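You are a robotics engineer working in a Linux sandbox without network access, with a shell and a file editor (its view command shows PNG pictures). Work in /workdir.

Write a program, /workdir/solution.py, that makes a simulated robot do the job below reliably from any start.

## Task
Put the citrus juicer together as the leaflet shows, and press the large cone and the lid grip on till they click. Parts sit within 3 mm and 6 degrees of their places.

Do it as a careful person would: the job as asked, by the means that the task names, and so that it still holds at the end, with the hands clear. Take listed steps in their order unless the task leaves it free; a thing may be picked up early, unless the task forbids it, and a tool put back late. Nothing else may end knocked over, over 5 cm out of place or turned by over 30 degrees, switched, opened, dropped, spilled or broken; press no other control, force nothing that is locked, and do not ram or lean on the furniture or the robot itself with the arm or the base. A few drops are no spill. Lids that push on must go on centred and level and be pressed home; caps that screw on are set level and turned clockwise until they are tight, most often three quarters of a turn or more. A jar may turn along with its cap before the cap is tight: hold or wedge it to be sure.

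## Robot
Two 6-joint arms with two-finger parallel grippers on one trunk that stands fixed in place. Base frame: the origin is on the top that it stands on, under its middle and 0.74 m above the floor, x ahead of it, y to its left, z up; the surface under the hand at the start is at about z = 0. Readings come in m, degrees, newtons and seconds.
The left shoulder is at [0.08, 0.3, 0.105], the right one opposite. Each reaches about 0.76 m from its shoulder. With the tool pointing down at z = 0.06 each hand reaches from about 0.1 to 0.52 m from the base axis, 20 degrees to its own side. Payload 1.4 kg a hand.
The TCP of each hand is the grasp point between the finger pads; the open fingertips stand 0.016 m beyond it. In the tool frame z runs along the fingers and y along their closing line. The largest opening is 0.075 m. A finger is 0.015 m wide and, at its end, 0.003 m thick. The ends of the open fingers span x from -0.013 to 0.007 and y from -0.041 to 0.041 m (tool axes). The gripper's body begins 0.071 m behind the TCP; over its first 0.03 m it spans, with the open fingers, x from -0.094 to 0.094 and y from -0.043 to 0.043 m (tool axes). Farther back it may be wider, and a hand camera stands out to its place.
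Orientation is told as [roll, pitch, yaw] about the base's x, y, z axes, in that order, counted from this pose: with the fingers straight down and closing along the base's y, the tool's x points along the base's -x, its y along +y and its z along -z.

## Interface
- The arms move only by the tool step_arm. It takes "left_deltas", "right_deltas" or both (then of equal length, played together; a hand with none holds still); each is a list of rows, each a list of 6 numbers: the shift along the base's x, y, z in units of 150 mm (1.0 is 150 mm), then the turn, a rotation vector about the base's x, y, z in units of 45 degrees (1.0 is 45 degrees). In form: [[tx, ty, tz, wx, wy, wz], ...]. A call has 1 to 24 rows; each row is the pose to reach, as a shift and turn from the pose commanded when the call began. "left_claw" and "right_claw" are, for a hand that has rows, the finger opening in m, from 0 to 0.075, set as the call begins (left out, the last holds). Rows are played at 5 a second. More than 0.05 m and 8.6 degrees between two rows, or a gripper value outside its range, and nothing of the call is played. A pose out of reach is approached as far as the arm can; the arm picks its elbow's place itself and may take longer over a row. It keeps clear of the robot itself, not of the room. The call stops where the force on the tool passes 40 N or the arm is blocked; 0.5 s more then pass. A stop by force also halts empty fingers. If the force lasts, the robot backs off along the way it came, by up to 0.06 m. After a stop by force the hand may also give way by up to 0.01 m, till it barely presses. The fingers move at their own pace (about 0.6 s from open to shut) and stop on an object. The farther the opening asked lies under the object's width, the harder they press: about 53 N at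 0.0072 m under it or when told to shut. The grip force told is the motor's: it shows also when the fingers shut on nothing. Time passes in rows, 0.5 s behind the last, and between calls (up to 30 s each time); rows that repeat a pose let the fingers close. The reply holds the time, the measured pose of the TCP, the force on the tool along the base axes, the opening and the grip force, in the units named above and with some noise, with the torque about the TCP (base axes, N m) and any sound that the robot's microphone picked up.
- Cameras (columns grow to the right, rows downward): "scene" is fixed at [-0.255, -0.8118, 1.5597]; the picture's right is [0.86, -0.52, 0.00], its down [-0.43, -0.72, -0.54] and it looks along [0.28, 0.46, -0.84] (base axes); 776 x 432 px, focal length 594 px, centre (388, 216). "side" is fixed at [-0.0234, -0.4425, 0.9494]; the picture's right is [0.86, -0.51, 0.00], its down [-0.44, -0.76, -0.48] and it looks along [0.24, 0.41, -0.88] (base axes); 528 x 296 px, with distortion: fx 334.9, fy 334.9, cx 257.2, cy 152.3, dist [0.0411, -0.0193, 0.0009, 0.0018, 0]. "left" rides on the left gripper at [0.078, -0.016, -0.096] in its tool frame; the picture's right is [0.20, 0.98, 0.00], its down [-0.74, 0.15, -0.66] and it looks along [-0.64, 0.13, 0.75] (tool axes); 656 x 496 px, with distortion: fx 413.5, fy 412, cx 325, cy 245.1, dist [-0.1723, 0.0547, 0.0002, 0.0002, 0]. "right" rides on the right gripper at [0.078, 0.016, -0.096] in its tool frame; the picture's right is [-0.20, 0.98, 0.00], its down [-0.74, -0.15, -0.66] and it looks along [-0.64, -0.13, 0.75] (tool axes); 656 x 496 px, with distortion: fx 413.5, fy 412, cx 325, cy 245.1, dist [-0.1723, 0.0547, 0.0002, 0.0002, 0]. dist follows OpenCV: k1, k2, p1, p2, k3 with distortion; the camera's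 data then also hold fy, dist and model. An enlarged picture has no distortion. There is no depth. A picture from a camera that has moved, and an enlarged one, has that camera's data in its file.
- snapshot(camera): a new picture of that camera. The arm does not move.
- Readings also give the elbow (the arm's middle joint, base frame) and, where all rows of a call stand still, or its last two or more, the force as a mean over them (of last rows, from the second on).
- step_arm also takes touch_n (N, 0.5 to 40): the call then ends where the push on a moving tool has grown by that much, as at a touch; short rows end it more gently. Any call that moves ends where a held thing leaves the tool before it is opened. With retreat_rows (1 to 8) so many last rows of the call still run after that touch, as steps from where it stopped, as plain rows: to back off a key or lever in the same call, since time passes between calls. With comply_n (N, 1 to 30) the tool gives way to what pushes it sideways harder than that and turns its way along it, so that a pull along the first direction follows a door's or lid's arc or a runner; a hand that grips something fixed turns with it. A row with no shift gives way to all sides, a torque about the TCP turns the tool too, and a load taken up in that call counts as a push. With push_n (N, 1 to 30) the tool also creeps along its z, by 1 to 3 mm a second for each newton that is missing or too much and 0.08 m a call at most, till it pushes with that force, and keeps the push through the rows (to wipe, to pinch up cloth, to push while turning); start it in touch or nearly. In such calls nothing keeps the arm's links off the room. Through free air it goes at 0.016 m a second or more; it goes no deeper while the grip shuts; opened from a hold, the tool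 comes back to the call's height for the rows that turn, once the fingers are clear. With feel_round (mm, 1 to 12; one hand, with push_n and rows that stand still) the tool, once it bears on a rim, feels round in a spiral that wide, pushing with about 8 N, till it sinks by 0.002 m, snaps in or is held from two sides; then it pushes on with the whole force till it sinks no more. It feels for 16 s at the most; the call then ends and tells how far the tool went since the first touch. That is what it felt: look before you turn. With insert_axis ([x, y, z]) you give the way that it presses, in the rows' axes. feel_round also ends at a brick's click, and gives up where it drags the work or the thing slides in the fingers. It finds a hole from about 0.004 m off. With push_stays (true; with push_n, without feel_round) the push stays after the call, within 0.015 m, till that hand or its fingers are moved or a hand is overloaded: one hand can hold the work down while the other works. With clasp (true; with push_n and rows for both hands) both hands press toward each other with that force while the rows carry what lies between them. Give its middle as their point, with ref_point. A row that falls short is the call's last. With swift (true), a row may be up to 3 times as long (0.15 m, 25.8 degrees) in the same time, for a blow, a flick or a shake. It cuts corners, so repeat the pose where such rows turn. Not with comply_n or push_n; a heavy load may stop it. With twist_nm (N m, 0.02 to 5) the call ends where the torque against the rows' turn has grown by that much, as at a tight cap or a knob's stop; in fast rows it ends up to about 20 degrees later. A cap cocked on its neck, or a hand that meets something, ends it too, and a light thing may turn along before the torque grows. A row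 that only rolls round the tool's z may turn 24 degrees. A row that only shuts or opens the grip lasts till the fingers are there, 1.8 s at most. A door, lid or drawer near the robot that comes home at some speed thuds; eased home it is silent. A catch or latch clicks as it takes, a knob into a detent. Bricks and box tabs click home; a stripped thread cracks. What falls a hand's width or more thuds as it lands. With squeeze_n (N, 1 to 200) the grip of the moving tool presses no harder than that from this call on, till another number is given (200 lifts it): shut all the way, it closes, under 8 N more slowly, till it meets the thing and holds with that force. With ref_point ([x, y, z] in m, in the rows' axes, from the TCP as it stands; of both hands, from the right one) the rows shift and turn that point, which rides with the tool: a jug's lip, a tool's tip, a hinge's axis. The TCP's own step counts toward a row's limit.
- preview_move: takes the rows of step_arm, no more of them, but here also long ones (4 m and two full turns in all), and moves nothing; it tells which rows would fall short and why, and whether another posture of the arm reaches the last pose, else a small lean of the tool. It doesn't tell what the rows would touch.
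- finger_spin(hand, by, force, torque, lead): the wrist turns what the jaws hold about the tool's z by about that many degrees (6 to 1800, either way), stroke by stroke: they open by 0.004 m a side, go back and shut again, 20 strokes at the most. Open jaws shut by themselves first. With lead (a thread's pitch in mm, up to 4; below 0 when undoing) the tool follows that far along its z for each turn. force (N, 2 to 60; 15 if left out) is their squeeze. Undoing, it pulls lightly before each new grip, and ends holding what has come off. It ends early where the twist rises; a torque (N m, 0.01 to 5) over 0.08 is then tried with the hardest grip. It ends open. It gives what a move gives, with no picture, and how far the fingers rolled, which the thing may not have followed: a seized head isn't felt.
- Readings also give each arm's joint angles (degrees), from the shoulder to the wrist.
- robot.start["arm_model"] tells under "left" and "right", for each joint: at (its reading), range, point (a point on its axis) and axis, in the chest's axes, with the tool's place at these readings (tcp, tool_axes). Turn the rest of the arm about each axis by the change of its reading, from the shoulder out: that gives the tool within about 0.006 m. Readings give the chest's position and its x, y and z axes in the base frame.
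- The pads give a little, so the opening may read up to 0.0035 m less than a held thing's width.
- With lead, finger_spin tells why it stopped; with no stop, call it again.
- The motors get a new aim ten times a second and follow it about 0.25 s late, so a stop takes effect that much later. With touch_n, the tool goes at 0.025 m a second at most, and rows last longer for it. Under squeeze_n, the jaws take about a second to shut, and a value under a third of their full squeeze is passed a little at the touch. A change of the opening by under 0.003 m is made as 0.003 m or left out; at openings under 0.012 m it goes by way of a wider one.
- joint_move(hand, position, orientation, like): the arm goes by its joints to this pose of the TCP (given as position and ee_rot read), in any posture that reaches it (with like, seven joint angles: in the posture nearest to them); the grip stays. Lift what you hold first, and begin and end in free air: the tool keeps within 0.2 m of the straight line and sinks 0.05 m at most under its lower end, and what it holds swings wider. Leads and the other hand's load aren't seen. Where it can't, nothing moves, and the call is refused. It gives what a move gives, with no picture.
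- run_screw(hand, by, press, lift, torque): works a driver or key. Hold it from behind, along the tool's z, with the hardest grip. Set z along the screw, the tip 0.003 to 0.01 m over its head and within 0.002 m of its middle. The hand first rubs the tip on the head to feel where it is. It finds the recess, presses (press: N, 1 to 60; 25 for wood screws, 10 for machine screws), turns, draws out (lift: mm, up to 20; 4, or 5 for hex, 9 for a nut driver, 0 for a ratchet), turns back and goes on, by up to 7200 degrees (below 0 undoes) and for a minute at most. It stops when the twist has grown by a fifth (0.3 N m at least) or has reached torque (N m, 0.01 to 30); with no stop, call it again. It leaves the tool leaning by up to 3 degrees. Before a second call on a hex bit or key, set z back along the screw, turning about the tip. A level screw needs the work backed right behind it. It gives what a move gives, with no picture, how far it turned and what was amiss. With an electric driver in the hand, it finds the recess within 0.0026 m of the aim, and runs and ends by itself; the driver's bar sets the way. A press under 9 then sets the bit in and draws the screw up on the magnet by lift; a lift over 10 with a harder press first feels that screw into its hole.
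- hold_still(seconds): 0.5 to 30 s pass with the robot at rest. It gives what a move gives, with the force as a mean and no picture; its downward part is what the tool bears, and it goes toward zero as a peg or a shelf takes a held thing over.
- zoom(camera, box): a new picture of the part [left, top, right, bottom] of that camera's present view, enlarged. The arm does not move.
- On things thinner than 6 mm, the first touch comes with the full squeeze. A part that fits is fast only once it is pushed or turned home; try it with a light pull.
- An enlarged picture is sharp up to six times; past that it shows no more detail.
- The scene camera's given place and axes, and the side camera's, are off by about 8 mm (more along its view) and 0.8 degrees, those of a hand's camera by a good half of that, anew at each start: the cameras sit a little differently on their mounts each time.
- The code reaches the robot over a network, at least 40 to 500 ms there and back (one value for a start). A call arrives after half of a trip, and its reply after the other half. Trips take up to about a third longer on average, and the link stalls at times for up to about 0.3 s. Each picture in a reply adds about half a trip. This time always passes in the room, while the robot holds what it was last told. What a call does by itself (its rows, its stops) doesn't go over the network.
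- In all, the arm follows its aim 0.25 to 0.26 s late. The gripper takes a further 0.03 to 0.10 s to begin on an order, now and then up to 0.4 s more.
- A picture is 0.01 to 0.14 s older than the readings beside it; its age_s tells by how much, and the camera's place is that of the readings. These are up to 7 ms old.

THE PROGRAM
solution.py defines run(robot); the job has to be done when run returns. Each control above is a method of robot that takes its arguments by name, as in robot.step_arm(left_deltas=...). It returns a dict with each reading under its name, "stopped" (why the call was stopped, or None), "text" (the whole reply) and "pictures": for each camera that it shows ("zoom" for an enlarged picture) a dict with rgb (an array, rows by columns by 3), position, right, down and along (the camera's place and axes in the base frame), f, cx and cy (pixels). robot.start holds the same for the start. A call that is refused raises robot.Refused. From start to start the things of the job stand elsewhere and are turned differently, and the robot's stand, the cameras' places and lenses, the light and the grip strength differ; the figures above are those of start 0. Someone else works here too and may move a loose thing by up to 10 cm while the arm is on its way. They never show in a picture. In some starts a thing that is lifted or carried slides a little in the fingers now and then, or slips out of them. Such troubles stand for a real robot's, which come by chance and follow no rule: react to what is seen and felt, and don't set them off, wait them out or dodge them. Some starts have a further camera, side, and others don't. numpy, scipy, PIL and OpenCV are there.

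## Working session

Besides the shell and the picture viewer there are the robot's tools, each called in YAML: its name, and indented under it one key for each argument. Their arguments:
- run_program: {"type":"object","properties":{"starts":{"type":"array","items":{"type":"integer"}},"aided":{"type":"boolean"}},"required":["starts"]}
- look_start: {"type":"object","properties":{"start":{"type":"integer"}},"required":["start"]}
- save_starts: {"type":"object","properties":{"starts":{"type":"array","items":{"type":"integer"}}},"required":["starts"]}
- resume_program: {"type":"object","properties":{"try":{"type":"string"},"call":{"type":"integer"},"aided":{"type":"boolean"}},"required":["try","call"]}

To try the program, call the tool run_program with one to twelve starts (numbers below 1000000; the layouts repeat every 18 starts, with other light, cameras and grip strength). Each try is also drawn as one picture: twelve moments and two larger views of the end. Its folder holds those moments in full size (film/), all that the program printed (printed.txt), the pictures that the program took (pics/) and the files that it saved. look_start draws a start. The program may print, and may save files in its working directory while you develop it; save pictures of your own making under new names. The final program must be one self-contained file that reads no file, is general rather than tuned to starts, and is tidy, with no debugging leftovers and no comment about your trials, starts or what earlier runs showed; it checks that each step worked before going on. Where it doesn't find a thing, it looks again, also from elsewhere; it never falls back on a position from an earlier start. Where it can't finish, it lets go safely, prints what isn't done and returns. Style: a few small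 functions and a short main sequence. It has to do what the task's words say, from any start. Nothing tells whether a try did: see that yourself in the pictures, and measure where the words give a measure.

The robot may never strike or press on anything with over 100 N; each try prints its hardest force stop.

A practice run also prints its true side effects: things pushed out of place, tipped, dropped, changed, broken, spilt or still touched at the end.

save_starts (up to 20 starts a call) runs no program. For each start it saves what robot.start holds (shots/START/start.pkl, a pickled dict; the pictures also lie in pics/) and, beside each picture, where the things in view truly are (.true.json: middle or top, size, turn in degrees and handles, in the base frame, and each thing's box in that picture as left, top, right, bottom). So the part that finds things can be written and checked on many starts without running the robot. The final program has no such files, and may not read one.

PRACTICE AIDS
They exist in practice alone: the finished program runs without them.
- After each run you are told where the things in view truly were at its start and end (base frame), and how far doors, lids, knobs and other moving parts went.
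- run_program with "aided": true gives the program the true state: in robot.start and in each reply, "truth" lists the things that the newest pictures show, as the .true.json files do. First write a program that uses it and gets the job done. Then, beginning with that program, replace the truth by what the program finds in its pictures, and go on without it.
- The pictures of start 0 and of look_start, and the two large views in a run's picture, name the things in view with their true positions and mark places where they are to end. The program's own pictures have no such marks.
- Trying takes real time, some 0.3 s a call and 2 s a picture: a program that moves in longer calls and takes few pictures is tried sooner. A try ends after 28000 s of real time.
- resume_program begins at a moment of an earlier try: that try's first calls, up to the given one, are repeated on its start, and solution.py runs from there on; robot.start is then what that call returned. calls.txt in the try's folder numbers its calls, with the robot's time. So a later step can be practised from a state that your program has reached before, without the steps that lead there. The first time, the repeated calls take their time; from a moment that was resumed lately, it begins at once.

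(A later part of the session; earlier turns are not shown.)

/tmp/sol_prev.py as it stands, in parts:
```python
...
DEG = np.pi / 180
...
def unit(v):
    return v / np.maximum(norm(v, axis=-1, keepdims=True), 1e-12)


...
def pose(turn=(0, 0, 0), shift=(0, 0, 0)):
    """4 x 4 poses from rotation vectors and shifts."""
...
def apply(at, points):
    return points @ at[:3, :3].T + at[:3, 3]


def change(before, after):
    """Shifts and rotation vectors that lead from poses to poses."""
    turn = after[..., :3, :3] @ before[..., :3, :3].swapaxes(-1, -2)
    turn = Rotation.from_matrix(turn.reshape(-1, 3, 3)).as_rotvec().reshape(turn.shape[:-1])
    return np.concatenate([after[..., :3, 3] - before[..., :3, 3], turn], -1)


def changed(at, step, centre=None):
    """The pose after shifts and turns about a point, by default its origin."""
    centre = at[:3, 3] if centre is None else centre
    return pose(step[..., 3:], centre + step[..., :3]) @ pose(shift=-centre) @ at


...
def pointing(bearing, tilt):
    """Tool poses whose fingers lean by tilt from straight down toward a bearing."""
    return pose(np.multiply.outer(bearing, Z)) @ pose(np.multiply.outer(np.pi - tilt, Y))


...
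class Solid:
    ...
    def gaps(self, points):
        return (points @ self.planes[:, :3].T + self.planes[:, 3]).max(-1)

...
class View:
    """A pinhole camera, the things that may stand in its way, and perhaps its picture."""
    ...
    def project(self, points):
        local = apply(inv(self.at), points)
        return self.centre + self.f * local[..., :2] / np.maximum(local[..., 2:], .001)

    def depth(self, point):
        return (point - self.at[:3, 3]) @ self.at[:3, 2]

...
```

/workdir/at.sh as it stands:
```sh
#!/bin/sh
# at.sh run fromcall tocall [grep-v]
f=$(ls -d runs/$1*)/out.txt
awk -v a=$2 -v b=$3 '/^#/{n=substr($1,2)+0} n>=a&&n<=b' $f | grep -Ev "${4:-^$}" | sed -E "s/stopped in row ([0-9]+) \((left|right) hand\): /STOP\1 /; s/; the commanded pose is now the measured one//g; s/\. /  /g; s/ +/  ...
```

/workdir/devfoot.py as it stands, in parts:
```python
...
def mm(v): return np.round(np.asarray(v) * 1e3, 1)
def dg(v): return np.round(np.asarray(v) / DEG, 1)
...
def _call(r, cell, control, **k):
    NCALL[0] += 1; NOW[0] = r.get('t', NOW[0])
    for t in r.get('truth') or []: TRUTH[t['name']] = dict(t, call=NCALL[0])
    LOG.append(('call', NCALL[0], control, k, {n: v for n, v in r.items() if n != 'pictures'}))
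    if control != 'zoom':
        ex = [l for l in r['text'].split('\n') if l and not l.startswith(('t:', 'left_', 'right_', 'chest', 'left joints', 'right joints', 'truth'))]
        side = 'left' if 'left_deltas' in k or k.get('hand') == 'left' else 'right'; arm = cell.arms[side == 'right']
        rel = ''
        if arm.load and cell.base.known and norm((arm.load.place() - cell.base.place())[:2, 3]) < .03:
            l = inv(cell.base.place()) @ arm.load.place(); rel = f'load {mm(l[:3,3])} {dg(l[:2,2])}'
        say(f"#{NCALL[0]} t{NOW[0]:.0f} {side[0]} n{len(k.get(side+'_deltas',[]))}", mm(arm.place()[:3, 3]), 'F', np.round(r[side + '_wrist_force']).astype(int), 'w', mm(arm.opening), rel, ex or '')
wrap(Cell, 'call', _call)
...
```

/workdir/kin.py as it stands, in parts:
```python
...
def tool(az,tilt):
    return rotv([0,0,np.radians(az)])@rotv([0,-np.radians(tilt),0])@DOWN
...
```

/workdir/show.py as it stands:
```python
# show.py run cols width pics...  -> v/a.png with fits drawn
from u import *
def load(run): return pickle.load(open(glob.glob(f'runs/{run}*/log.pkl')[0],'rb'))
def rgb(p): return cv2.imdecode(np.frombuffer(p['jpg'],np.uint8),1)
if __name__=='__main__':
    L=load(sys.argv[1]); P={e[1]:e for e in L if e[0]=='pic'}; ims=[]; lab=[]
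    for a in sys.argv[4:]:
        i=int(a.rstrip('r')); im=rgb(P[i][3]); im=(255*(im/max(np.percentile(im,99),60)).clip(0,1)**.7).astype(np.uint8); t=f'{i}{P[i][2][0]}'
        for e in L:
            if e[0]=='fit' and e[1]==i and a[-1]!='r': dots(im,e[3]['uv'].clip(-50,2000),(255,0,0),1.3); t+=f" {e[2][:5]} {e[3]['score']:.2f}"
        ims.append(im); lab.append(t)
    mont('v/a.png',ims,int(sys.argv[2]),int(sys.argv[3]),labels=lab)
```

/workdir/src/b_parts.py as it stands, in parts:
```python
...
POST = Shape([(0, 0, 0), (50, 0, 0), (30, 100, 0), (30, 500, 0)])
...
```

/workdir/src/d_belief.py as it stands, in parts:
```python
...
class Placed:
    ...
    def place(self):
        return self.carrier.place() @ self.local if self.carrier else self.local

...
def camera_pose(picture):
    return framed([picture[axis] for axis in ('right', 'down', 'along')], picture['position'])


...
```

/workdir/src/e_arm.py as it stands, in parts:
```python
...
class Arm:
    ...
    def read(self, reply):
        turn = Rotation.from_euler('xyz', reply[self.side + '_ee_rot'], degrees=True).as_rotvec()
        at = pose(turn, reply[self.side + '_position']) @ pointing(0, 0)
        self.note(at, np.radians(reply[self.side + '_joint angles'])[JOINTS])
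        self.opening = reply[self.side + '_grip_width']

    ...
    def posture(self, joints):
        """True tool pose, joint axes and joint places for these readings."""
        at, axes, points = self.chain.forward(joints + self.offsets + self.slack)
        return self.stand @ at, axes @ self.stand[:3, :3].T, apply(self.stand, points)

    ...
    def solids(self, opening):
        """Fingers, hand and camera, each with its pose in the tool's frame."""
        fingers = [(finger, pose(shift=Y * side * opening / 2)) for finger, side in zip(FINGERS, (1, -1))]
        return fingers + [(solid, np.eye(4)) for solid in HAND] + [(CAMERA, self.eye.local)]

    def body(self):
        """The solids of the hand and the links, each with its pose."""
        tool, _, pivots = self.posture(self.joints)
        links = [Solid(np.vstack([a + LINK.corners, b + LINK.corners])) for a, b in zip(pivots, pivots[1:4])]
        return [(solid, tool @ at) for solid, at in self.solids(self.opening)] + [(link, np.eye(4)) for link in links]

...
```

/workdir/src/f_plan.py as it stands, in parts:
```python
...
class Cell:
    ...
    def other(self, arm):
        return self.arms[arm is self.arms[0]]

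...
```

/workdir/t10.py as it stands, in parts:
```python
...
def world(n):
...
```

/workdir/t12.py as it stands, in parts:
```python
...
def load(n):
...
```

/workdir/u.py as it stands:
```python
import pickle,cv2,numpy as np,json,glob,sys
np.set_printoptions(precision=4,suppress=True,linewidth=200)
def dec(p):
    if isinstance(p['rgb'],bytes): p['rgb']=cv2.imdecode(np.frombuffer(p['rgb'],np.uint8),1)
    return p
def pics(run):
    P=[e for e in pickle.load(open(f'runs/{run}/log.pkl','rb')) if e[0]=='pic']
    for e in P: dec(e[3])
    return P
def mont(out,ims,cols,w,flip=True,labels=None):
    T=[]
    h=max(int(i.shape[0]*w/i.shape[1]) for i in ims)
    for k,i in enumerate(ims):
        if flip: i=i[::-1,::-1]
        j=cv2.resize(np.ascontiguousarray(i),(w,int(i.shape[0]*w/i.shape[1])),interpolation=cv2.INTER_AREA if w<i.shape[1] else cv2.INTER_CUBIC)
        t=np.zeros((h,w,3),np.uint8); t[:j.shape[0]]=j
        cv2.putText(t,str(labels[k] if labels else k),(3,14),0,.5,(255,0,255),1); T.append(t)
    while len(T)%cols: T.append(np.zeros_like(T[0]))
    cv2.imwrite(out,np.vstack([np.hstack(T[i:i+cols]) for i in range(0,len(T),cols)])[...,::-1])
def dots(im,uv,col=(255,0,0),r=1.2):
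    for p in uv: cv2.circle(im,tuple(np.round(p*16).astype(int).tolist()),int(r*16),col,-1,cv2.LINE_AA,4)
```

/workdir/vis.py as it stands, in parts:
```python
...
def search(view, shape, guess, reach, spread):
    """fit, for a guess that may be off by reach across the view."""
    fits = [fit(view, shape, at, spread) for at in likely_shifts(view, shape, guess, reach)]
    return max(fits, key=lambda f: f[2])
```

```bash
cd /workdir; python - <<'E'
import pickle,numpy as np
L=pickle.load(open('runs/021_start5/log.pkl','rb'))
for e in L:
    if e[0]=='call' and e[1] in (631,632,639,645,655):
        print(e[1],[(t['name'][-6:],t['centre'],t['yaw'],t['tilt']) for t in e[4].get('truth') or [] if t['name'] in ('juicer motor base','juice jug','juicer lid')])
    if e[0]=='call' and e[1]==632: print(np.round(e[3]['left_deltas'],2)[::3].tolist())
E
grep -h "leant\|bumped\|touched" runs/02*/out.txt runs/019*/out.txt | cut -c1-150 | head -30; python - <<'E'
import cv2
a=cv2.imread('/workdir/runs/021_start5/film/09_1312s.png'); b=cv2.imread('/workdir/runs/021_start5/film/10_1633s.png'); c=cv2.imread('/workdir/runs/021_start5/film/02_129s.png');print(a.shape)
import numpy as np
cv2.imwrite('/workdir/v/a.png',cv2.resize(np.hstack([x[20:300,160:560] for x in (a,b,c)]),None,fx=1.3,fy=1.3,interpolation=cv2.INTER_CUBIC))
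E
```

```text
631 [('r base', [0.409, 0.009, 0.038], 179.0, 0), ('ce jug', [0.423, 0.02, 0.098], 37.0, 0), ('er lid', [0.408, 0.009, 0.19], -64.0, 0)]
632 [('r base', [0.365, -0.024, 0.04], -130.0, 3), ('ce jug', [0.364, -0.01, 0.105], 100.0, 6), ('er lid', [0.372, -0.039, 0.195], 0.0, 6)]
[[0.02, 0.01, -0.01, 0.07, 0.03, -0.06], [0.08, 0.04, -0.02, 0.24, 0.12, -0.21], [0.12, 0.05, -0.04, 0.36, 0.19, -0.31], [0.14, 0.05, -0.05, 0.42, 0.23, -0.36], [0.12, -0.07, -0.05, 0.43, 0.22, -0.43], [-0.01, -0.51, -0.05, 0.45, 0.17, -0.69], [-0.18, -0.85, -0.05, 0.47, 0.14, -0.9], [-0.19, -0.87, -0.05, 0.47, 0.13, -0.92]]
639 [('r base', [0.365, -0.022, 0.038], -130.0, 0), ('ce jug', [0.362, -0.004, 0.098], 102.0, 0), ('er lid', [0.367, -0.024, 0.19], 3.0, 0)]
645 [('r base', [0.365, -0.022, 0.038], -130.0, 0), ('ce jug', [0.362, -0.004, 0.098], 102.0, 0), ('er lid', [0.367, -0.024, 0.19], 2.0, 0)]
655 [('r base', [0.365, -0.022, 0.038], -130.0, 0), ('ce jug', [0.362, -0.004, 0.098], 102.0, 0), ('er lid', [0.372, -0.026, 0.194], 2.0, 3)]
#632 t1492 l n23 [334.7 130.4  71.5] F [-1 -1  3] w 52.9  ['the left forearm leant on something, up to 19 N']
#634 t1495 l n8 [329.4 133.9  56.1] F [-2  3  0] w 52.8  ['the left forearm leant on something, up to 8 N']
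#635 t1498 l n7 [329.3 133.5  56.2] F [-1  3 -1] w 52.8  ['the left forearm leant on something, up to 5 N']
#636 t1500 l n7 [329.4 133.6  56.2] F [-1  3  1] w 52.8  ['the left forearm leant on something, up to 6 N']
#637 t1502 l n7 [329.7 134.   56.3] F [-1  2  0] w 52.8  ['the left forearm leant on something, up to 6 N']
#638 t1504 l n7 [329.7 133.8  56.3] F [-2  3  0] w 52.8  ['the left forearm leant on something, up to 6 N']
#639 t1506 l n7 [330.2 134.2  56.2] F [-2  1  0] w 52.8  ['the left forearm leant on something, up to 6 N']
#641 t1510 l n8 [334.9 127.2  30.9] F [ 1 -4  0] w 53.0  ['the left forearm leant on something, up to 6 N']
(400, 640, 3)
```

View /workdir/v/a.png

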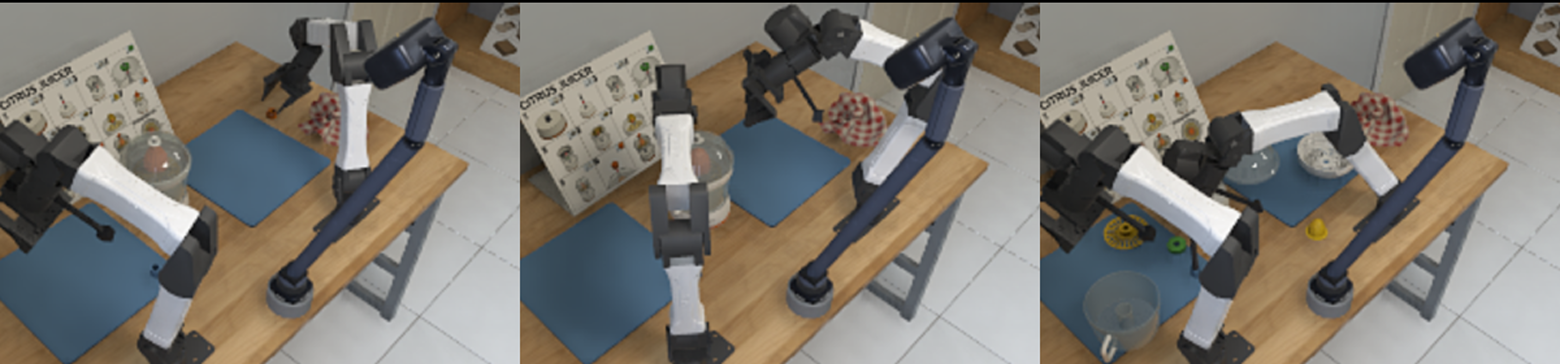

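```bash
cd /workdir; cat > t17.py <<'E'
from t10 import *
from u import mont,dots
ims=[]
for n,cam,side in ((0,'side',0),(0,'side',1),(3,'scene',0),(3,'scene',1),(7,'scene',1),(9,'scene',0)):
    cell=world(n); st=cell.robot.start
    if cam not in st['pictures']: continue
    p=st['pictures'][cam]; arm=cell.arms[side]; tool,axes,piv=arm.posture(arm.joints)
    v=View(camera_pose(p),p['f'],(p['cx']-.5,p['cy']-.5),p['rgb'].shape[1::-1])
    c=v.project(piv[4]); h=int(.17*v.f/v.depth(piv[4])); k=400/(2*h)
    M=np.array([[k,0,200-k*c[0]],[0,k,200-k*c[1]]]); im=cv2.warpAffine(p['rgb'],M,(400,400),flags=cv2.INTER_CUBIC)
    im=(255*(im/255.)**.55).astype(np.uint8)
    P=lambda x:(v.project(x)-c)*k+200
    dots(im,P(np.vstack([piv[2:],tool[:3,3]])),(255,0,0),3)
    for i,(a,b,r) in {3:(-.035,.035,.03),4:(0,.05,.03),5:(0,.06,.03)}.items():
        for d in (a,b):
            e1=unit(np.cross(axes[i],[.3,.4,.5])); e2=np.cross(axes[i],e1); t=np.linspace(0,6.28,30)
            dots(im,P(piv[i]+axes[i]*d+r*(np.outer(np.cos(t),e1)+np.outer(np.sin(t),e2))),[(0,255,0),(0,255,255),(255,255,0)][i-3],1)
    ims.append(im)
mont('v/a.png',ims,3,400,flip=False)
E
python t17.py
```

```text
(no output)
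```

View /workdir/v/a.png

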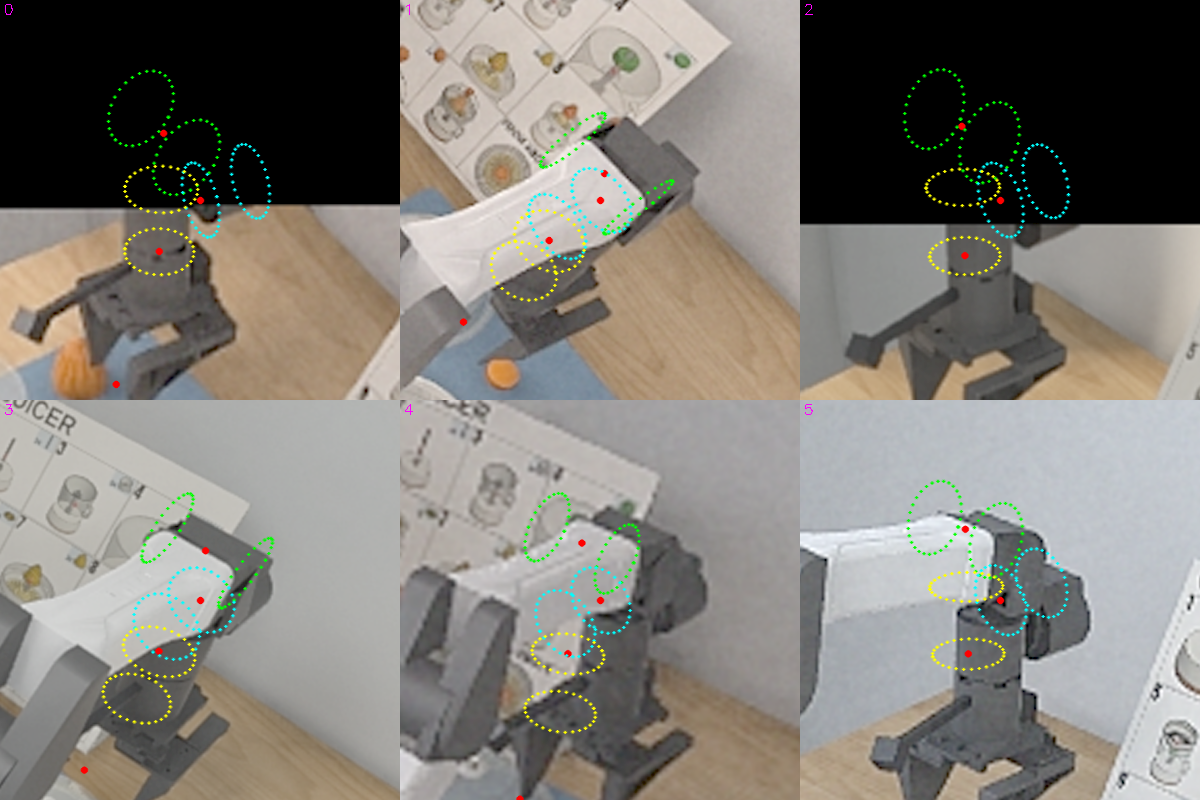

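```bash
cd /workdir; ./at.sh 021_start15 322 358 | cut -c1-130; echo; ./at.sh 021_start5 380 436 '^#.* n7 '| cut -c1-130; echo;  ./at.sh 021_start15 436 446 '   p'| cut -c1-150;  ./at.sh 021_start12 382 390 '   p'| cut -c1-150;  ./at.sh 021_start12 480 485 '   p'| cut -c1-150
```

```text
#324 t693 r n22 [306 -387.1 311.1] F [1 0 -1] w 75.0 
#325 t697 l n15 [194.4 -77.7 203.4] F [1 -3 3] w 75.0 
#326 t700 l n14 [105.6 -90.3 121] F [0 3 -3] w 75.0 
 p124 l small cone: ok 0.72 inn [0 0 0.] 0.0 err [15.3 -4 -1.4] tilt 0.6/0
 detect left small cone False 0.72
== plan small cone left tilt 30.6 to None
== pick left small cone 
#328 t707 l n10 [121.7 -135.2 79.8] F [0 -1 0] w 62.0 
 p125 l small cone: ok 0.69 inn [0.8 0.9 0.3] 0.4 err [15.7 -4.4 0.4] tilt 0.9/0
#330 t709 l n8 [121.3 -136.1 69.4] F [0 -2 0] w 62.0 
 p126 l small cone: ok 0.67 inn [-0.5 0.2 -0.1] 0.1 err [15.6 -4.4 0.4] tilt 0.9/0
#332 t713 l n11 [121.5 -137.1 28.2] F [0 -2 0] w 62.0 
 p127 l small cone: ok 0.62 inn [-0.1 1.1 -0.1] 0.3 err [15.6 -4.5 0.8] tilt 0.8/0
#334 t715 l n8 [121.7 -135.5 22.4] F [0 -1 0] w 62.0 
#335 t717 l n6 [121.7 -135.5 22.3] F [0 0 0] w 51.8 
!! SETBACK the fingers missed the small cone
#336 t719 l n6 [121.4 -135.5 22.3] F [0 0 0] w 71.9 
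#337 t722 l n9 [121.6 -135.6 49.8] F [1 -2 0] w 71.9 
== seek 
== examine small cone
#338 t725 l n11 [106.4 -92.7 124.1] F [-1 -1 1] w 75.0 
 p128 l small cone: ok 0.70 inn [0 0 0.] 0.0 err [15 -4.1 -1] tilt 0.5/0
 detect left small cone False 0.7
== plan small cone left tilt 30.1 to None
== pick left small cone 
#340 t732 l n13 [119.6 -135.5 80.4] F [0 -2 1] w 62.0 
 p129 l small cone: ok 0.78 inn [0.4 1 0.4] 0.3 err [15.3 -4.2 0.7] tilt 0.7/0
#342 t734 l n8 [119.5 -136.5 69.8] F [0 0 0] w 62.0 
 p130 l small cone: ok 0.78 inn [-0.1 0.1 0.2] 0.2 err [15.4 -4.3 0.7] tilt 0.6/0
#344 t736 l n11 [120 -133.9 64.4] F [0 1 1] w 62.0 ["left hand out of reach, approached as far as the arm can: row 2 (row 2: the a
!! SETBACK a pose is out of reach
#345 t738 l n6 [119.3 -134.2 64.4] F [-1 1 1] w 75.0 
#346 t741 l n9 [120 -134 86.5] F [0 2 -2] w 75.0 
== seek 
== examine small cone
#347 t744 l n13 [105.6 -91.3 118.2] F [-1 2 -1] w 75.0 
 p131 l small cone: ok 0.70 inn [0 0 0.] 0.0 err [15.3 -4.5 -0.8] tilt 0.7/0
 detect left small cone False 0.7
== plan small cone left tilt 30.7 to None
== pick left small cone 
#349 t750 l n11 [121.5 -134.7 72.4] F [-2 3 -1] w 62.0 
 p132 l small cone: ok 0.68 inn [-0.2 1.3 0.3] 0.3 err [15.3 -4.9 0.9] tilt 0.9/0
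 p133 l small cone: ok 0.70 inn [-0 0.2 -0.2] 0.1 err [15.3 -4.9 1] tilt 1.0/0
#352 t754 l n12 [121.3 -137.3 24.7] F [-1 -1 1] w 62.0 
 p134 l small cone: ok 0.61 inn [0.2 1.3 -0.4] 0.6 err [15.5 -4.9 1.5] tilt 0.8/0
#354 t756 l n6 [121.5 -137 23.7] F [0 2 0] w 62.0 
#355 t758 l n6 [122.5 -135.7 23.3] F [0 2 0] w 62.0 
#356 t760 l n6 [122.8 -139.3 25.8] F [0 1 1] w 39.7 
#357 t764 l n13 [123.2 -139.8 78.7] F [0 0 -1] w 39.7 
 p135 l small cone: ok 0.72 inn [-0.6 3.7 3.5] 0.8 err [14.6 -3.2 2.5] tilt 0.4/1
== insert left

#380 t846 l n10 [135.9 -136 80.8] F [1 0 0] w 61.8 
 p142 l small cone: ok 0.72 inn [1.7 1 0.2] 0.4 err [-6.6 -6.5 -0.2] tilt 0.5/0
#382 t849 l n8 [140.4 -135.8 71] F [0 -1 1] w 61.8 
 p143 l small cone: ok 0.74 inn [-0 0.5 0] 0.2 err [-6.5 -6.6 -0] tilt 0.5/0
#384 t853 l n11 [139.7 -135 27.2] F [0 -2 1] w 61.8 
 p144 l small cone: ok 0.65 inn [-0.2 1.1 -0.2] 0.3 err [-6.5 -6.7 0.4] tilt 0.4/0
#386 t856 l n8 [139.3 -133.5 21.7] F [-1 1 0] w 61.8 
#389 t862 l n6 [139.3 -135.3 22.5] F [1 -2 0] w 61.8 
#390 t864 l n6 [139.3 -135.3 22.4] F [1 -2 0] w 39.5 
#391 t868 l n13 [138.5 -133 75.9] F [1 0 -1] w 39.4 
 p145 l small cone: ok 0.66 inn [-0.1 -1 -1.8] 0.4 err [-7.6 -6.2 1.3] tilt 0.3/1
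== insert left
#393 t872 l n15 [151.3 -131.9 146.8] F [-1 -1 0] w 0.0 ['heard: thud', 'STOP8 the held thing left the tool']
!! SETBACK the small cone slipped out
#394 t874 l n6 [151.3 -131.9 146.8] F [-1 0 0] w 20.0 
#395 t876 l n9 [151.4 -133.6 175.4] F [0 1 -1] w 20.0 
== seek 
 p146 l lid grip: ok 0.54 inn [2.9 3 2.1] 1.8 err [-6.3 -8.4 -0.7] tilt 178.2/180
 detect left small cone False False
 p147 r lid grip: ok 0.79 inn [-0.1 -1.7 3.3] 0.7 err [-5.9 -8.7 -0.9] tilt 178.0/180
 detect right small cone False False
#398 t882 l n19 [373.6 184.4 257.1] F [0 0 -2] w 74.9 
#399 t887 l n18 [286.9 377 296.7] F [-1 0 0] w 74.9 
 p149 s small cone: ok 0.81 inn [0 0 0.] 0.0 err [3.8 -20.4 -23.4] tilt 1.3/0
 detect scene small cone False 0.81
== examine small cone
#404 t898 l n22 [147.3 70.7 294.4] F [2 0 1] w 74.9 
#405 t904 l n22 [114.7 -102.7 128.3] F [-1 1 -1] w 74.9 
 p152 l small cone: ok 0.72 inn [0 0 0.] 0.0 err [-5.8 -5.6 -1.7] tilt 0.2/0
 detect left small cone False 0.72
== plan small cone left tilt 30.4 to None
== pick left small cone 
#407 t910 l n10 [135 -159 81.3] F [0 -1 1] w 61.9 
 p153 l small cone: ok 0.71 inn [-1.4 0.6 -0.7] 0.3 err [-6.6 -5.8 0.2] tilt 0.5/0
#409 t914 l n8 [133.9 -157.9 69.6] F [1 0 0] w 61.9 
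 p154 l small cone: ok 0.73 inn [-1.2 0.3 -0.2] 0.2 err [-7 -6 0.4] tilt 0.6/0
#411 t917 l n11 [132.8 -157.9 27.7] F [0 0 1] w 61.9 
 p155 l small cone: ok 0.65 inn [-0.1 1.1 -0.3] 0.4 err [-7 -6 0.8] tilt 0.4/0
#413 t920 l n8 [132 -156.8 20.5] F [0 2 0] w 61.9 
#415 t925 l n6 [133 -156.5 20.6] F [0 -2 1] w 61.9 
#417 t929 l n6 [133.1 -157.5 21.1] F [-1 -1 0] w 61.9 
#418 t931 l n6 [133.4 -157.4 21.1] F [-1 0 -1] w 51.8 
!! SETBACK the fingers missed the small cone
#419 t933 l n6 [133.5 -157.4 21.1] F [-1 1 0] w 71.9 
#420 t936 l n9 [133.7 -156.3 47.2] F [0 -1 0] w 71.9 
== seek 
== examine small cone
#421 t939 l n11 [117.6 -108 123.8] F [-1 2 -2] w 74.9 
 p156 l small cone: ok 0.73 inn [0 0 0.] 0.0 err [-7.5 -6.1 -1.1] tilt 0.2/0
 detect left small cone False 0.73
== plan small cone left tilt 30.3 to None
== pick left small cone 
#423 t947 l n14 [135 -158.5 81.6] F [-1 0 1] w 61.9 
 p157 l small cone: ok 0.79 inn [-1.6 1 0.4] 0.3 err [-8.4 -6.5 0.7] tilt 0.5/0
#425 t950 l n8 [135.2 -160.2 70] F [0 -2 0] w 61.9 
 p158 l small cone: ok 0.77 inn [-0.2 0.2 -0.4] 0.1 err [-8.4 -6.4 0.8] tilt 0.5/0
#427 t954 l n11 [134.3 -159.3 28.8] F [0 0 1] w 61.9 
 p159 l small cone: ok 0.66 inn [0.1 1.3 -0.4] 0.3 err [-8.4 -6.4 1.2] tilt 0.4/0
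#429 t957 l n8 [134.2 -157.6 20.1] F [0 0 0] w 61.9 
#435 t970 l n6 [135.3 -158.1 20.3] F [-2 0 0] w 52.1 
!! SETBACK the fingers missed the small cone
#436 t972 l n6 [135.4 -158 20.2] F [-1 0 0] w 72.1 

#436 t923 l n9 [396 11.9 163.6] F [1 -1 4] w 57.0 load [2.3 -2.1 144.4] [-0.1 -0] 
#437 t925 l n7 [395.9 11.4 163.3] F [0 0 3] w 57.0 load [2.5 -2.8 144.2] [-1 0.5] 
== press left
#440 t928 l n5 [395.6 13.3 159.3] F [0 0 16] w 57.0 load [2 -0.8 140.2] [-0.4 -0.1] 
#441 t929 l n3 [394.3 14.1 157.6] F [-1 1 18] w 57.0 load [0.7 0.1 138.4] [-0.4 -0.2] 
#442 t930 l n3 [393.6 15.5 150.4] F [-1 0 22] w 57.0 load [-0.2 1.8 131.1] [0.3 -1] ['heard: snap']
#443 t932 l n7 [395.4 11.8 160.8] F [0 1 6] w 57.0 load [2.1 -2.5 141.8] [-1.1 0.5] 
== release left base
#444 t933 l n2 [395.4 11.6 161.3] F [0 1 2] w 57.0 load [2.1 -2.7 142.3] [-1.1 0.5] 
#445 t936 l n6 [395.2 11.4 161.2] F [0 1 0] w 75.0 
#446 t939 l n15 [394.6 10.6 234.8] F [-1 2 -1] w 75.0 
 misfit large cone 0.7 [-1.1 -0.9 -1.7] [-2.2 0.5]
== seek 
== examine lid
#384 t868 l n5 [335.3 1.7 161] F [0 1 12] w 57.0 load [1.4 -0.5 140.7] [-1.3 1.6] 
#385 t869 l n3 [334.2 2.4 159.8] F [1 -1 19] w 57.0 load [0.3 0.4 139.4] [-1 1.3] 
#386 t871 l n3 [333 3.3 157.1] F [1 -1 21] w 57.0 load [-0.9 1.5 136.6] [-0.6 1.1] 
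#387 t872 l n3 [332.8 2.6 152.1] F [1 -1 25] w 57.0 load [-1.3 1 131.7] [-0.3 0.7] 
#388 t874 l n3 [332.2 2.5 150.3] F [2 -2 31] w 57.0 load [-1.9 0.9 129.9] [-0.3 0.8] ['heard: snap']
#389 t876 l n9 [336.6 0.4 161.5] F [-1 2 3] w 57.0 load [3 -2.2 141.3] [-2.2 2.8] 
== release left base
#390 t878 l n2 [337.3 0.5 162.1] F [0 0 1] w 57.0 load [3.7 -2.2 141.9] [-2.4 2.8] 
#481 t1072 r n5 [334.5 -8 235.6] F [-1 -1 10] w 31.5 load [2.3 -1.5 210.3] [0 -0.2] 
#482 t1073 r n3 [333.3 -8.3 233.8] F [-1 0 17] w 31.5 load [1.1 -1.6 208.5] [0 -0.3] 
#483 t1075 r n3 [333 -7.9 227] F [1 0 20] w 31.5 load [0.6 -1.4 201.6] [0.7 0.1] ['heard: snap']
#484 t1077 r n8 [336 -6.3 237.5] F [0 0 5] w 31.5 load [4.4 0.5 212.5] [-1.1 -1.1] 
== release right base
#485 t1078 r n2 [336 -6.1 237.9] F [0 -1 0] w 31.5 load [4.5 0.7 212.9] [-1.2 -1.1] 
```

```bash
cd /workdir; grep -h "out of reach, " runs/021*/out.txt | cut -c60-400 | head; ./at.sh 021_start15 118 150 '^#.* n[67] ' | cut -c1-130 | grep -A22 "== lower" | head -30
```

```text
left hand out of reach, approached as far as the arm can: row 2 (row 2: the arm would meet the robot's body; short by 0.006 m and 0.0 degrees)"]
== lower left 
#140 t316 l n9 [395.4 13.7 216.8] F [-2 1 -3] w 34.7 load [1.2 -0.3 163.3] [-0.1 0.3] 
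#141 t318 l n10 [395.2 13.8 200.8] F [2 -1 -2] w 34.7 load [0.7 0.1 147.2] [0.3 -0.1] 
#142 t321 l n9 [395.8 13.2 184.7] F [2 -2 0] w 34.7 load [1.4 -0.3 131.1] [0.2 -0.1] 
#143 t323 l n9 [395.4 13.7 167.9] F [2 -1 -1] w 34.7 load [1 0.2 114.3] [0.3 -0.1] 
#144 t326 l n9 [395.2 13 151.6] F [1 -2 -2] w 34.7 load [0.8 -0.4 98] [0.2 -0] 
#145 t328 l n9 [395.2 13.4 135.3] F [2 0 -2] w 34.7 load [0.7 0.2 81.6] [0.2 -0.3] 
#146 t331 l n9 [396.6 11.9 129.7] F [1 0 1] w 34.7 load [3.4 -2.1 76.2] [-1 0.8] 
#147 t333 l n9 [399.4 9.5 129.7] F [0 0 3] w 34.7 load [6.9 -5.1 76.4] [-1.8 1.5] 
 p64 l base: ok 0.46 inn [-1.4 0.1 0.8] 0.2 err [13.9 1.9 1.1] tilt 0.3/0 true [0 0 0.]
 p64 l jug: ok 0.41 inn [0.2 -0 -0.6] 1.3 err [13.8 2 1.1] tilt 1.4/1 true [6.1 -2.3 75.2]
 p65 r base: ok 0.61 inn [-0.5 -0.3 0.9] 0.5 err [13.9 1.9 1.1] tilt 0.3/0 true [0 0 0.]
 p65 r jug: ok 0.39 inn [-0.8 0.6 -0.2] 0.8 err [14.3 1.6 1.1] tilt 1.1/1 true [6.1 -2.3 75.2]
 misfit jug 21.3 [7.4 -3.1 19.9] [-1 0.3]
== line_up left 
 p66 l base: ok 0.44 inn [0 -0.1 0.6] 0.2 err [13.8 2 1.1] tilt 0.3/0 true [0 0 0.]
 p66 l jug: ok 0.39 inn [0.1 -0 -1.1] 0.2 err [13.9 2 1.1] tilt 1.1/1 true [6.1 -2.3 75.2]
 p67 r base: ok 0.57 inn [-0.3 -1.1 2] 0.3 err [13.8 2 1.1] tilt 0.3/0 true [0 0 0.]
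 p67 r jug: ok 0.38 inn [-0.6 0.4 -0.3] 0.5 err [14.2 1.7 1.1] tilt 1.0/1 true [6.1 -2.3 75.2]
```

```bash
cd /workdir; cat > t18.py <<'E'
import pickle,sys,re,glob,collections
for d in sys.argv[1:]:
    T=open(glob.glob(f'runs/{d}*')[0]+'/out.txt').read().split('\n'); L=pickle.load(open(glob.glob(f'runs/{d}*')[0]+'/log.pkl','rb'))
    ph='start'; t0=0; c=collections.Counter(); tt=collections.Counter(); pp=collections.defaultdict(set)
    for l in T:
        if l.startswith('== '): ph=l.split()[1]
        elif l.startswith('#'):
            t=float(l.split()[1][1:]); c[ph]+=1; tt[ph]+=t-t0; t0=t
        elif l.startswith('   p'): pp[ph].add(l.split()[0])
    print(d,sum(e[0]=='pic' for e in L),{k:(c[k],int(tt[k]),len(pp[k])) for k in c})
E
python t18.py 021_start12 021_start15; ls -la --time-style=full-iso runs/021_start1[25]/{calls.txt,out.txt,film.png} runs/021_start5/{out.txt,film.png} | awk '{print $7,$9}'; ls -la --time-style=full-iso runs/021_start12/pics | awk '{print $7,$9}' | sed -n '4,14p;$p'
```

```text
021_start12 181 {'survey': (4, 16, 7), 'seek': (13, 110, 13), 'examine': (29, 135, 13), 'pick': (74, 262, 37), 'insert': (29, 131, 27), 'line_up': (79, 224, 36), 'lower': (43, 113, 18), 'release': (31, 90, 18), 'press': (10, 20, 0)}
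021_start15 195 {'survey': (4, 15, 8), 'seek': (17, 117, 15), 'examine': (34, 151, 15), 'pick': (83, 271, 42), 'insert': (26, 120, 27), 'line_up': (105, 267, 40), 'lower': (42, 103, 18), 'release': (30, 80, 18), 'twist': (3, 8, 2), 'press': (10, 18, 0)}
00:00:00.000000000 runs/021_start12/calls.txt
00:00:00.000000000 runs/021_start12/film.png
00:35:37.806694712 runs/021_start12/out.txt
00:00:00.000000000 runs/021_start15/calls.txt
00:00:00.000000000 runs/021_start15/film.png
00:36:39.321250020 runs/021_start15/out.txt
00:00:00.000000000 runs/021_start5/film.png
01:12:05.442441970 runs/021_start5/out.txt
00:00:00.000000000 000_left.json
00:00:00.000000000 000_left.png
00:00:00.000000000 000_right.json
00:00:00.000000000 000_right.png
00:00:00.000000000 000_scene.json
00:00:00.000000000 000_scene.png
00:00:00.000000000 000_side.json
00:00:00.000000000 000_side.png
00:00:00.000000000 002_zoom.json
00:00:00.000000000 002_zoom.png
00:00:00.000000000 005_zoom.json
00:00:00.000000000 539_zoom.png
```

```bash
cd /workdir; cat > t16.py <<'E'
from t10 import *
from show import load
L=load('021_start15'); cell=world(15); arm,other=cell.arms
for e in L:
    if e[0]=='call' and e[1] in (334,342,344,355):
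        r=e[4]; arm.read(r); other.read(r); tool=arm.place()
        pts=np.vstack([apply(at,s.skin) for s,at in other.body()])
        post=apply(pose(shift=[-.03,0,0]),POST.skin)
        print(e[1],r['left_joint angles'],r['left_ee_rot'],[round(s.gaps(apply(inv(tool@at),pts)).min(),3).item() for s,at in arm.solids(.062)],[round(s.gaps(apply(inv(tool@at),post)).min(),3).item() for s,at in arm.solids(.062)],arm.posture(arm.joints)[2][2:].round(3).tolist(),apply(tool@arm.eye.local,0*Z))
        if e[1]==344: print(np.round(np.array(e[3]['left_deltas'])*150,1)[:4])
print(r['right_joint angles'])
E
python t16.py
```

```text
334 [82.2, 22.3, 0.0, 104.1, 24.0, 83.3, -5.4] [-3.6, -30.1, -88.4] [0.075, 0.075, 0.066, 0.089, 0.075, 0.173] [0.115, 0.056, 0.059, 0.074, 0.06, 0.048] [[0.076, 0.181, 0.349], [0.108, -0.05, 0.252], [0.117, -0.12, 0.208], [0.111, -0.104, 0.158]] [ 0.0905 -0.0159  0.0682]
342 [85.9, 20.0, 0.0, 95.9, 36.0, 99.8, 24.2] [-3.7, -29.3, -58.3] [0.095, 0.052, 0.052, 0.071, 0.046, 0.14] [0.082, 0.082, 0.069, 0.068, 0.011, 0.013] [[0.068, 0.19, 0.353], [0.086, -0.056, 0.3], [0.091, -0.125, 0.253], [0.096, -0.107, 0.204]] [ 0.0333 -0.0398  0.1157]
344 [85.7, 20.1, 0.0, 97.0, 35.3, 99.7, 24.2] [-3.5, -29.0, -58.3] [0.098, 0.053, 0.05, 0.071, 0.046, 0.139] [0.081, 0.079, 0.069, 0.065, 0.011, 0.012] [[0.068, 0.19, 0.353], [0.086, -0.055, 0.295], [0.092, -0.124, 0.248], [0.096, -0.105, 0.198]] [ 0.0337 -0.0377  0.1108]
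[[ -0.2   0.3  -9.4   1.4   0.1  -0.5]
 [ -0.2   0.8 -15.8   2.6  -0.3  -1.3]
 [ -0.1   1.2 -22.5   2.9  -0.9  -2.3]
 [ -0.2   1.5 -30.4   3.1  -1.1  -2.4]]
355 [82.6, 22.2, 0.0, 104.0, 24.1, 84.7, -5.3] [-2.3, -30.0, -88.7] [0.076, 0.075, 0.066, 0.089, 0.075, 0.171] [0.115, 0.056, 0.058, 0.073, 0.058, 0.049] [[0.075, 0.181, 0.349], [0.105, -0.05, 0.253], [0.115, -0.12, 0.208], [0.109, -0.104, 0.158]] [ 0.0899 -0.016   0.0684]
[-20.2, -14.8, 0.0, 80.0, 80.0, 90.0, -0.2]
```

```bash
cd /workdir; cat > t16.py <<'E'
from t10 import *
from show import load
def series(run,side,a,b):
    L=load(run); cell=world(0); arm=cell.arms[side=='right']; st=L[0][1]
    def P(r): return pose(Rotation.from_euler('xyz',r[side+'_ee_rot'],degrees=True).as_rotvec(),r[side+'_position'])@pointing(0,0)
    cmd=P(st)
    for e in L:
        if e[0]!='call' or side+'_deltas' not in e[3]: continue
        d=np.array(e[3][side+'_deltas'])*np.repeat([.15,45*DEG],3); r=e[4]; m=P(r); rows=changed(cmd,d)
        k=len(d)-1
        if r['stopped']:
            import re; k=int(re.search(r'row (\d+)',r['text'])[1])-1
        if a<=e[1]<=b: c=change(m,rows[k]); print(e[1],'tilt',dg(np.arccos(-m[2,2])),'ahead',mm(c[:3]),mm(norm(c[:3])),dg(norm(c[3:])),'F',r[side+'_wrist_force'],r['stopped'],r.get('heard',''), np.round(r[side+'_joint angles']))
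        cmd=m if r['stopped'] or 'out of reach' in r['text'] else rows[-1]
series('021_start5','left',708,714); series('021_start12','left',384,388); series('021_start12','right',481,483); series('021_start15','right',538,540);series('021_start5','left',514,519)
E
python t16.py; grep -h "blocked" runs/01[0-9]*/out.txt | grep '^#' | cut -c1-170 | head -20
```

```text
708 tilt 55.7 ahead [ -46.8   42.  -100.5] 118.5 24.1 F [-2.7, 2.9, 19.8] None  [41.  0.  0. 96. 28. 91.  0.]
709 tilt 58.7 ahead [ -68.3   57.8 -140.8] 166.8 34.0 F [-0.9, 0.3, 2.7] stopped in row 3 (left hand): the arm was blocked; the commanded pose is now the measured one  [41. -1.  0. 96. 26. 92.  0.]
710 tilt 57.9 ahead [ -84.7   71.8 -146.6] 183.9 40.0 F [0.1, 0.6, 1.8] stopped in row 12 (left hand): the arm was blocked; the commanded pose is now the measured one  [41. -0.  0. 95. 28. 91.  1.]
711 tilt 57.8 ahead [-103.4   87.8 -159.8] 209.6 46.8 F [0.4, -0.3, 1.7] stopped in row 13 (left hand): the arm was blocked; the commanded pose is now the measured one  [41. -0.  0. 95. 28. 92.  1.]
712 tilt 57.3 ahead [-122.1  103.7 -169.3] 233.1 53.1 F [1.0, -0.5, 1.5] stopped in row 15 (left hand): the arm was blocked; the commanded pose is now the measured one  [41. -0.  0. 95. 28. 91.  1.]
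713 tilt 56.9 ahead [-141.4  120.2 -175.4] 255.3 59.6 F [0.8, -0.7, 1.4] stopped in row 16 (left hand): the arm was blocked; the commanded pose is now the measured one  [41. -0.  0. 95. 28. 91.  1.]
714 tilt 57.0 ahead [-139.2  118.3 -176.6] 254.0 58.7 F [1.1, -0.7, 1.5] stopped in row 15 (left hand): the arm was blocked; the commanded pose is now the measured one  [41. -0.  0. 95. 28. 91.  2.]
384 tilt 32.5 ahead [-22.3  25.3 -47.1] 58.0 12.8 F [0.0, 0.7, 12.1] None  [48. 11.  0. 85. 51. 91.  0.]
385 tilt 32.1 ahead [-31.2  35.1 -62.2] 77.9 16.9 F [0.6, -1.4, 19.0] None  [48. 11.  0. 86. 51. 91.  0.]
386 tilt 31.7 ahead [-40.   44.9 -72.6] 94.3 20.9 F [1.3, -0.9, 20.9] None  [48. 11.  0. 86. 51. 91.  0.]
387 tilt 31.2 ahead [-50.5  57.1 -80.7] 111.0 24.9 F [1.0, -1.0, 24.9] None  [48. 12.  0. 87. 51. 91.  0.]
388 tilt 31.3 ahead [-61.3  69.4 -92.8] 131.1 29.5 F [2.3, -2.2, 31.3] None snap [48. 12.  0. 87. 50. 90.  0.]
481 tilt 43.0 ahead [-23.  -25.6 -57.5] 67.0 15.1 F [-1.1, -0.6, 10.5] None  [48.  3.  0. 82. 52. 90. -3.]
482 tilt 43.1 ahead [-33.  -37.3 -75.7] 90.6 20.8 F [-1.0, -0.4, 16.9] None  [48.  2.  0. 84. 51. 90. -3.]
483 tilt 42.3 ahead [-44.4 -50.3 -84.8] 108.2 25.5 F [1.1, 0.4, 20.3] None snap [48.  3.  0. 84. 50. 89. -3.]
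538 tilt 34.8 ahead [-41.6 -35.8 -80. ] 97.1 22.6 F [-1.4, 0.2, 19.9] None  [41. 17.  0. 67. 62. 90.  1.]
539 tilt 34.7 ahead [-53.4 -46.2 -91.3] 115.4 27.4 F [-0.7, -1.3, 23.5] None  [41. 17.  0. 68. 60. 90.  0.]
540 tilt 34.9 ahead [ -64.3  -56.7 -104.4] 135.1 32.4 F [-0.7, -0.4, 30.0] None snap [41. 16.  0. 69. 60. 90.  1.]
515 tilt 37.4 ahead [-29.7  24.6 -56.1] 68.1 14.2 F [-2.9, 2.2, 9.7] None  [40. 15.  0. 84. 44. 91.  1.]
516 tilt 37.1 ahead [-42.1  35.5 -74.7] 92.9 19.0 F [-0.6, -0.6, 18.2] None  [40. 15.  0. 84. 44. 91.  1.]
517 tilt 36.6 ahead [-54.3  45.8 -86.9] 112.3 23.6 F [-0.5, -0.5, 20.8] None  [40. 15.  0. 84. 44. 91.  1.]
518 tilt 36.6 ahead [-67.9  58.8 -97.5] 132.6 28.7 F [-0.2, -0.4, 25.1] None  [41. 15.  0. 86. 42. 91.  1.]
519 tilt 36.4 ahead [ -82.9   70.8 -111.1] 155.7 33.7 F [0.4, -0.9, 31.3] None snap [41. 15.  0. 86. 42. 91.  1.]
#461 t754 l n5 [426.4  13.7 159.4] F [ 0 -1  3] w 57.2 load [  4.1  -0.7 140.8] [-1.6  1.3] ['stops so far: 1', 'stopped in row 5 (left hand): the arm was blocked; the co
#403 t722 l n5 [391.3  13.2 159.1] F [0 0 1] w 57.0 load [  3.8   0.7 140.6] [-1.8  1.1] ['stops so far: 1', 'stopped in row 5 (left hand): the arm was blocked; the comma
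#626 t1068 r n3 [396.9  17.5 252.8] F [-2 -1  0] w 30.4 load [ 11.1  12.9 227. ] [-2.  -0.6] ['stops so far: 1', 'stopped in row 3 (right hand): the arm was blocked; the 
#627 t1072 r n15 [397.8  18.4 253.4] F [1 0 3] w 30.4 load [ 11.8  13.5 227.6] [-1.2  0.1] ['stops so far: 2', 'stopped in row 13 (right hand): the arm was blocked; the c
#628 t1075 r n16 [398.1  17.7 251.1] F [0 0 1] w 30.4 load [ 11.8  12.5 225.2] [-0.7  0.6] ['stops so far: 3', 'stopped in row 13 (right hand): the arm was blocked; the c
```

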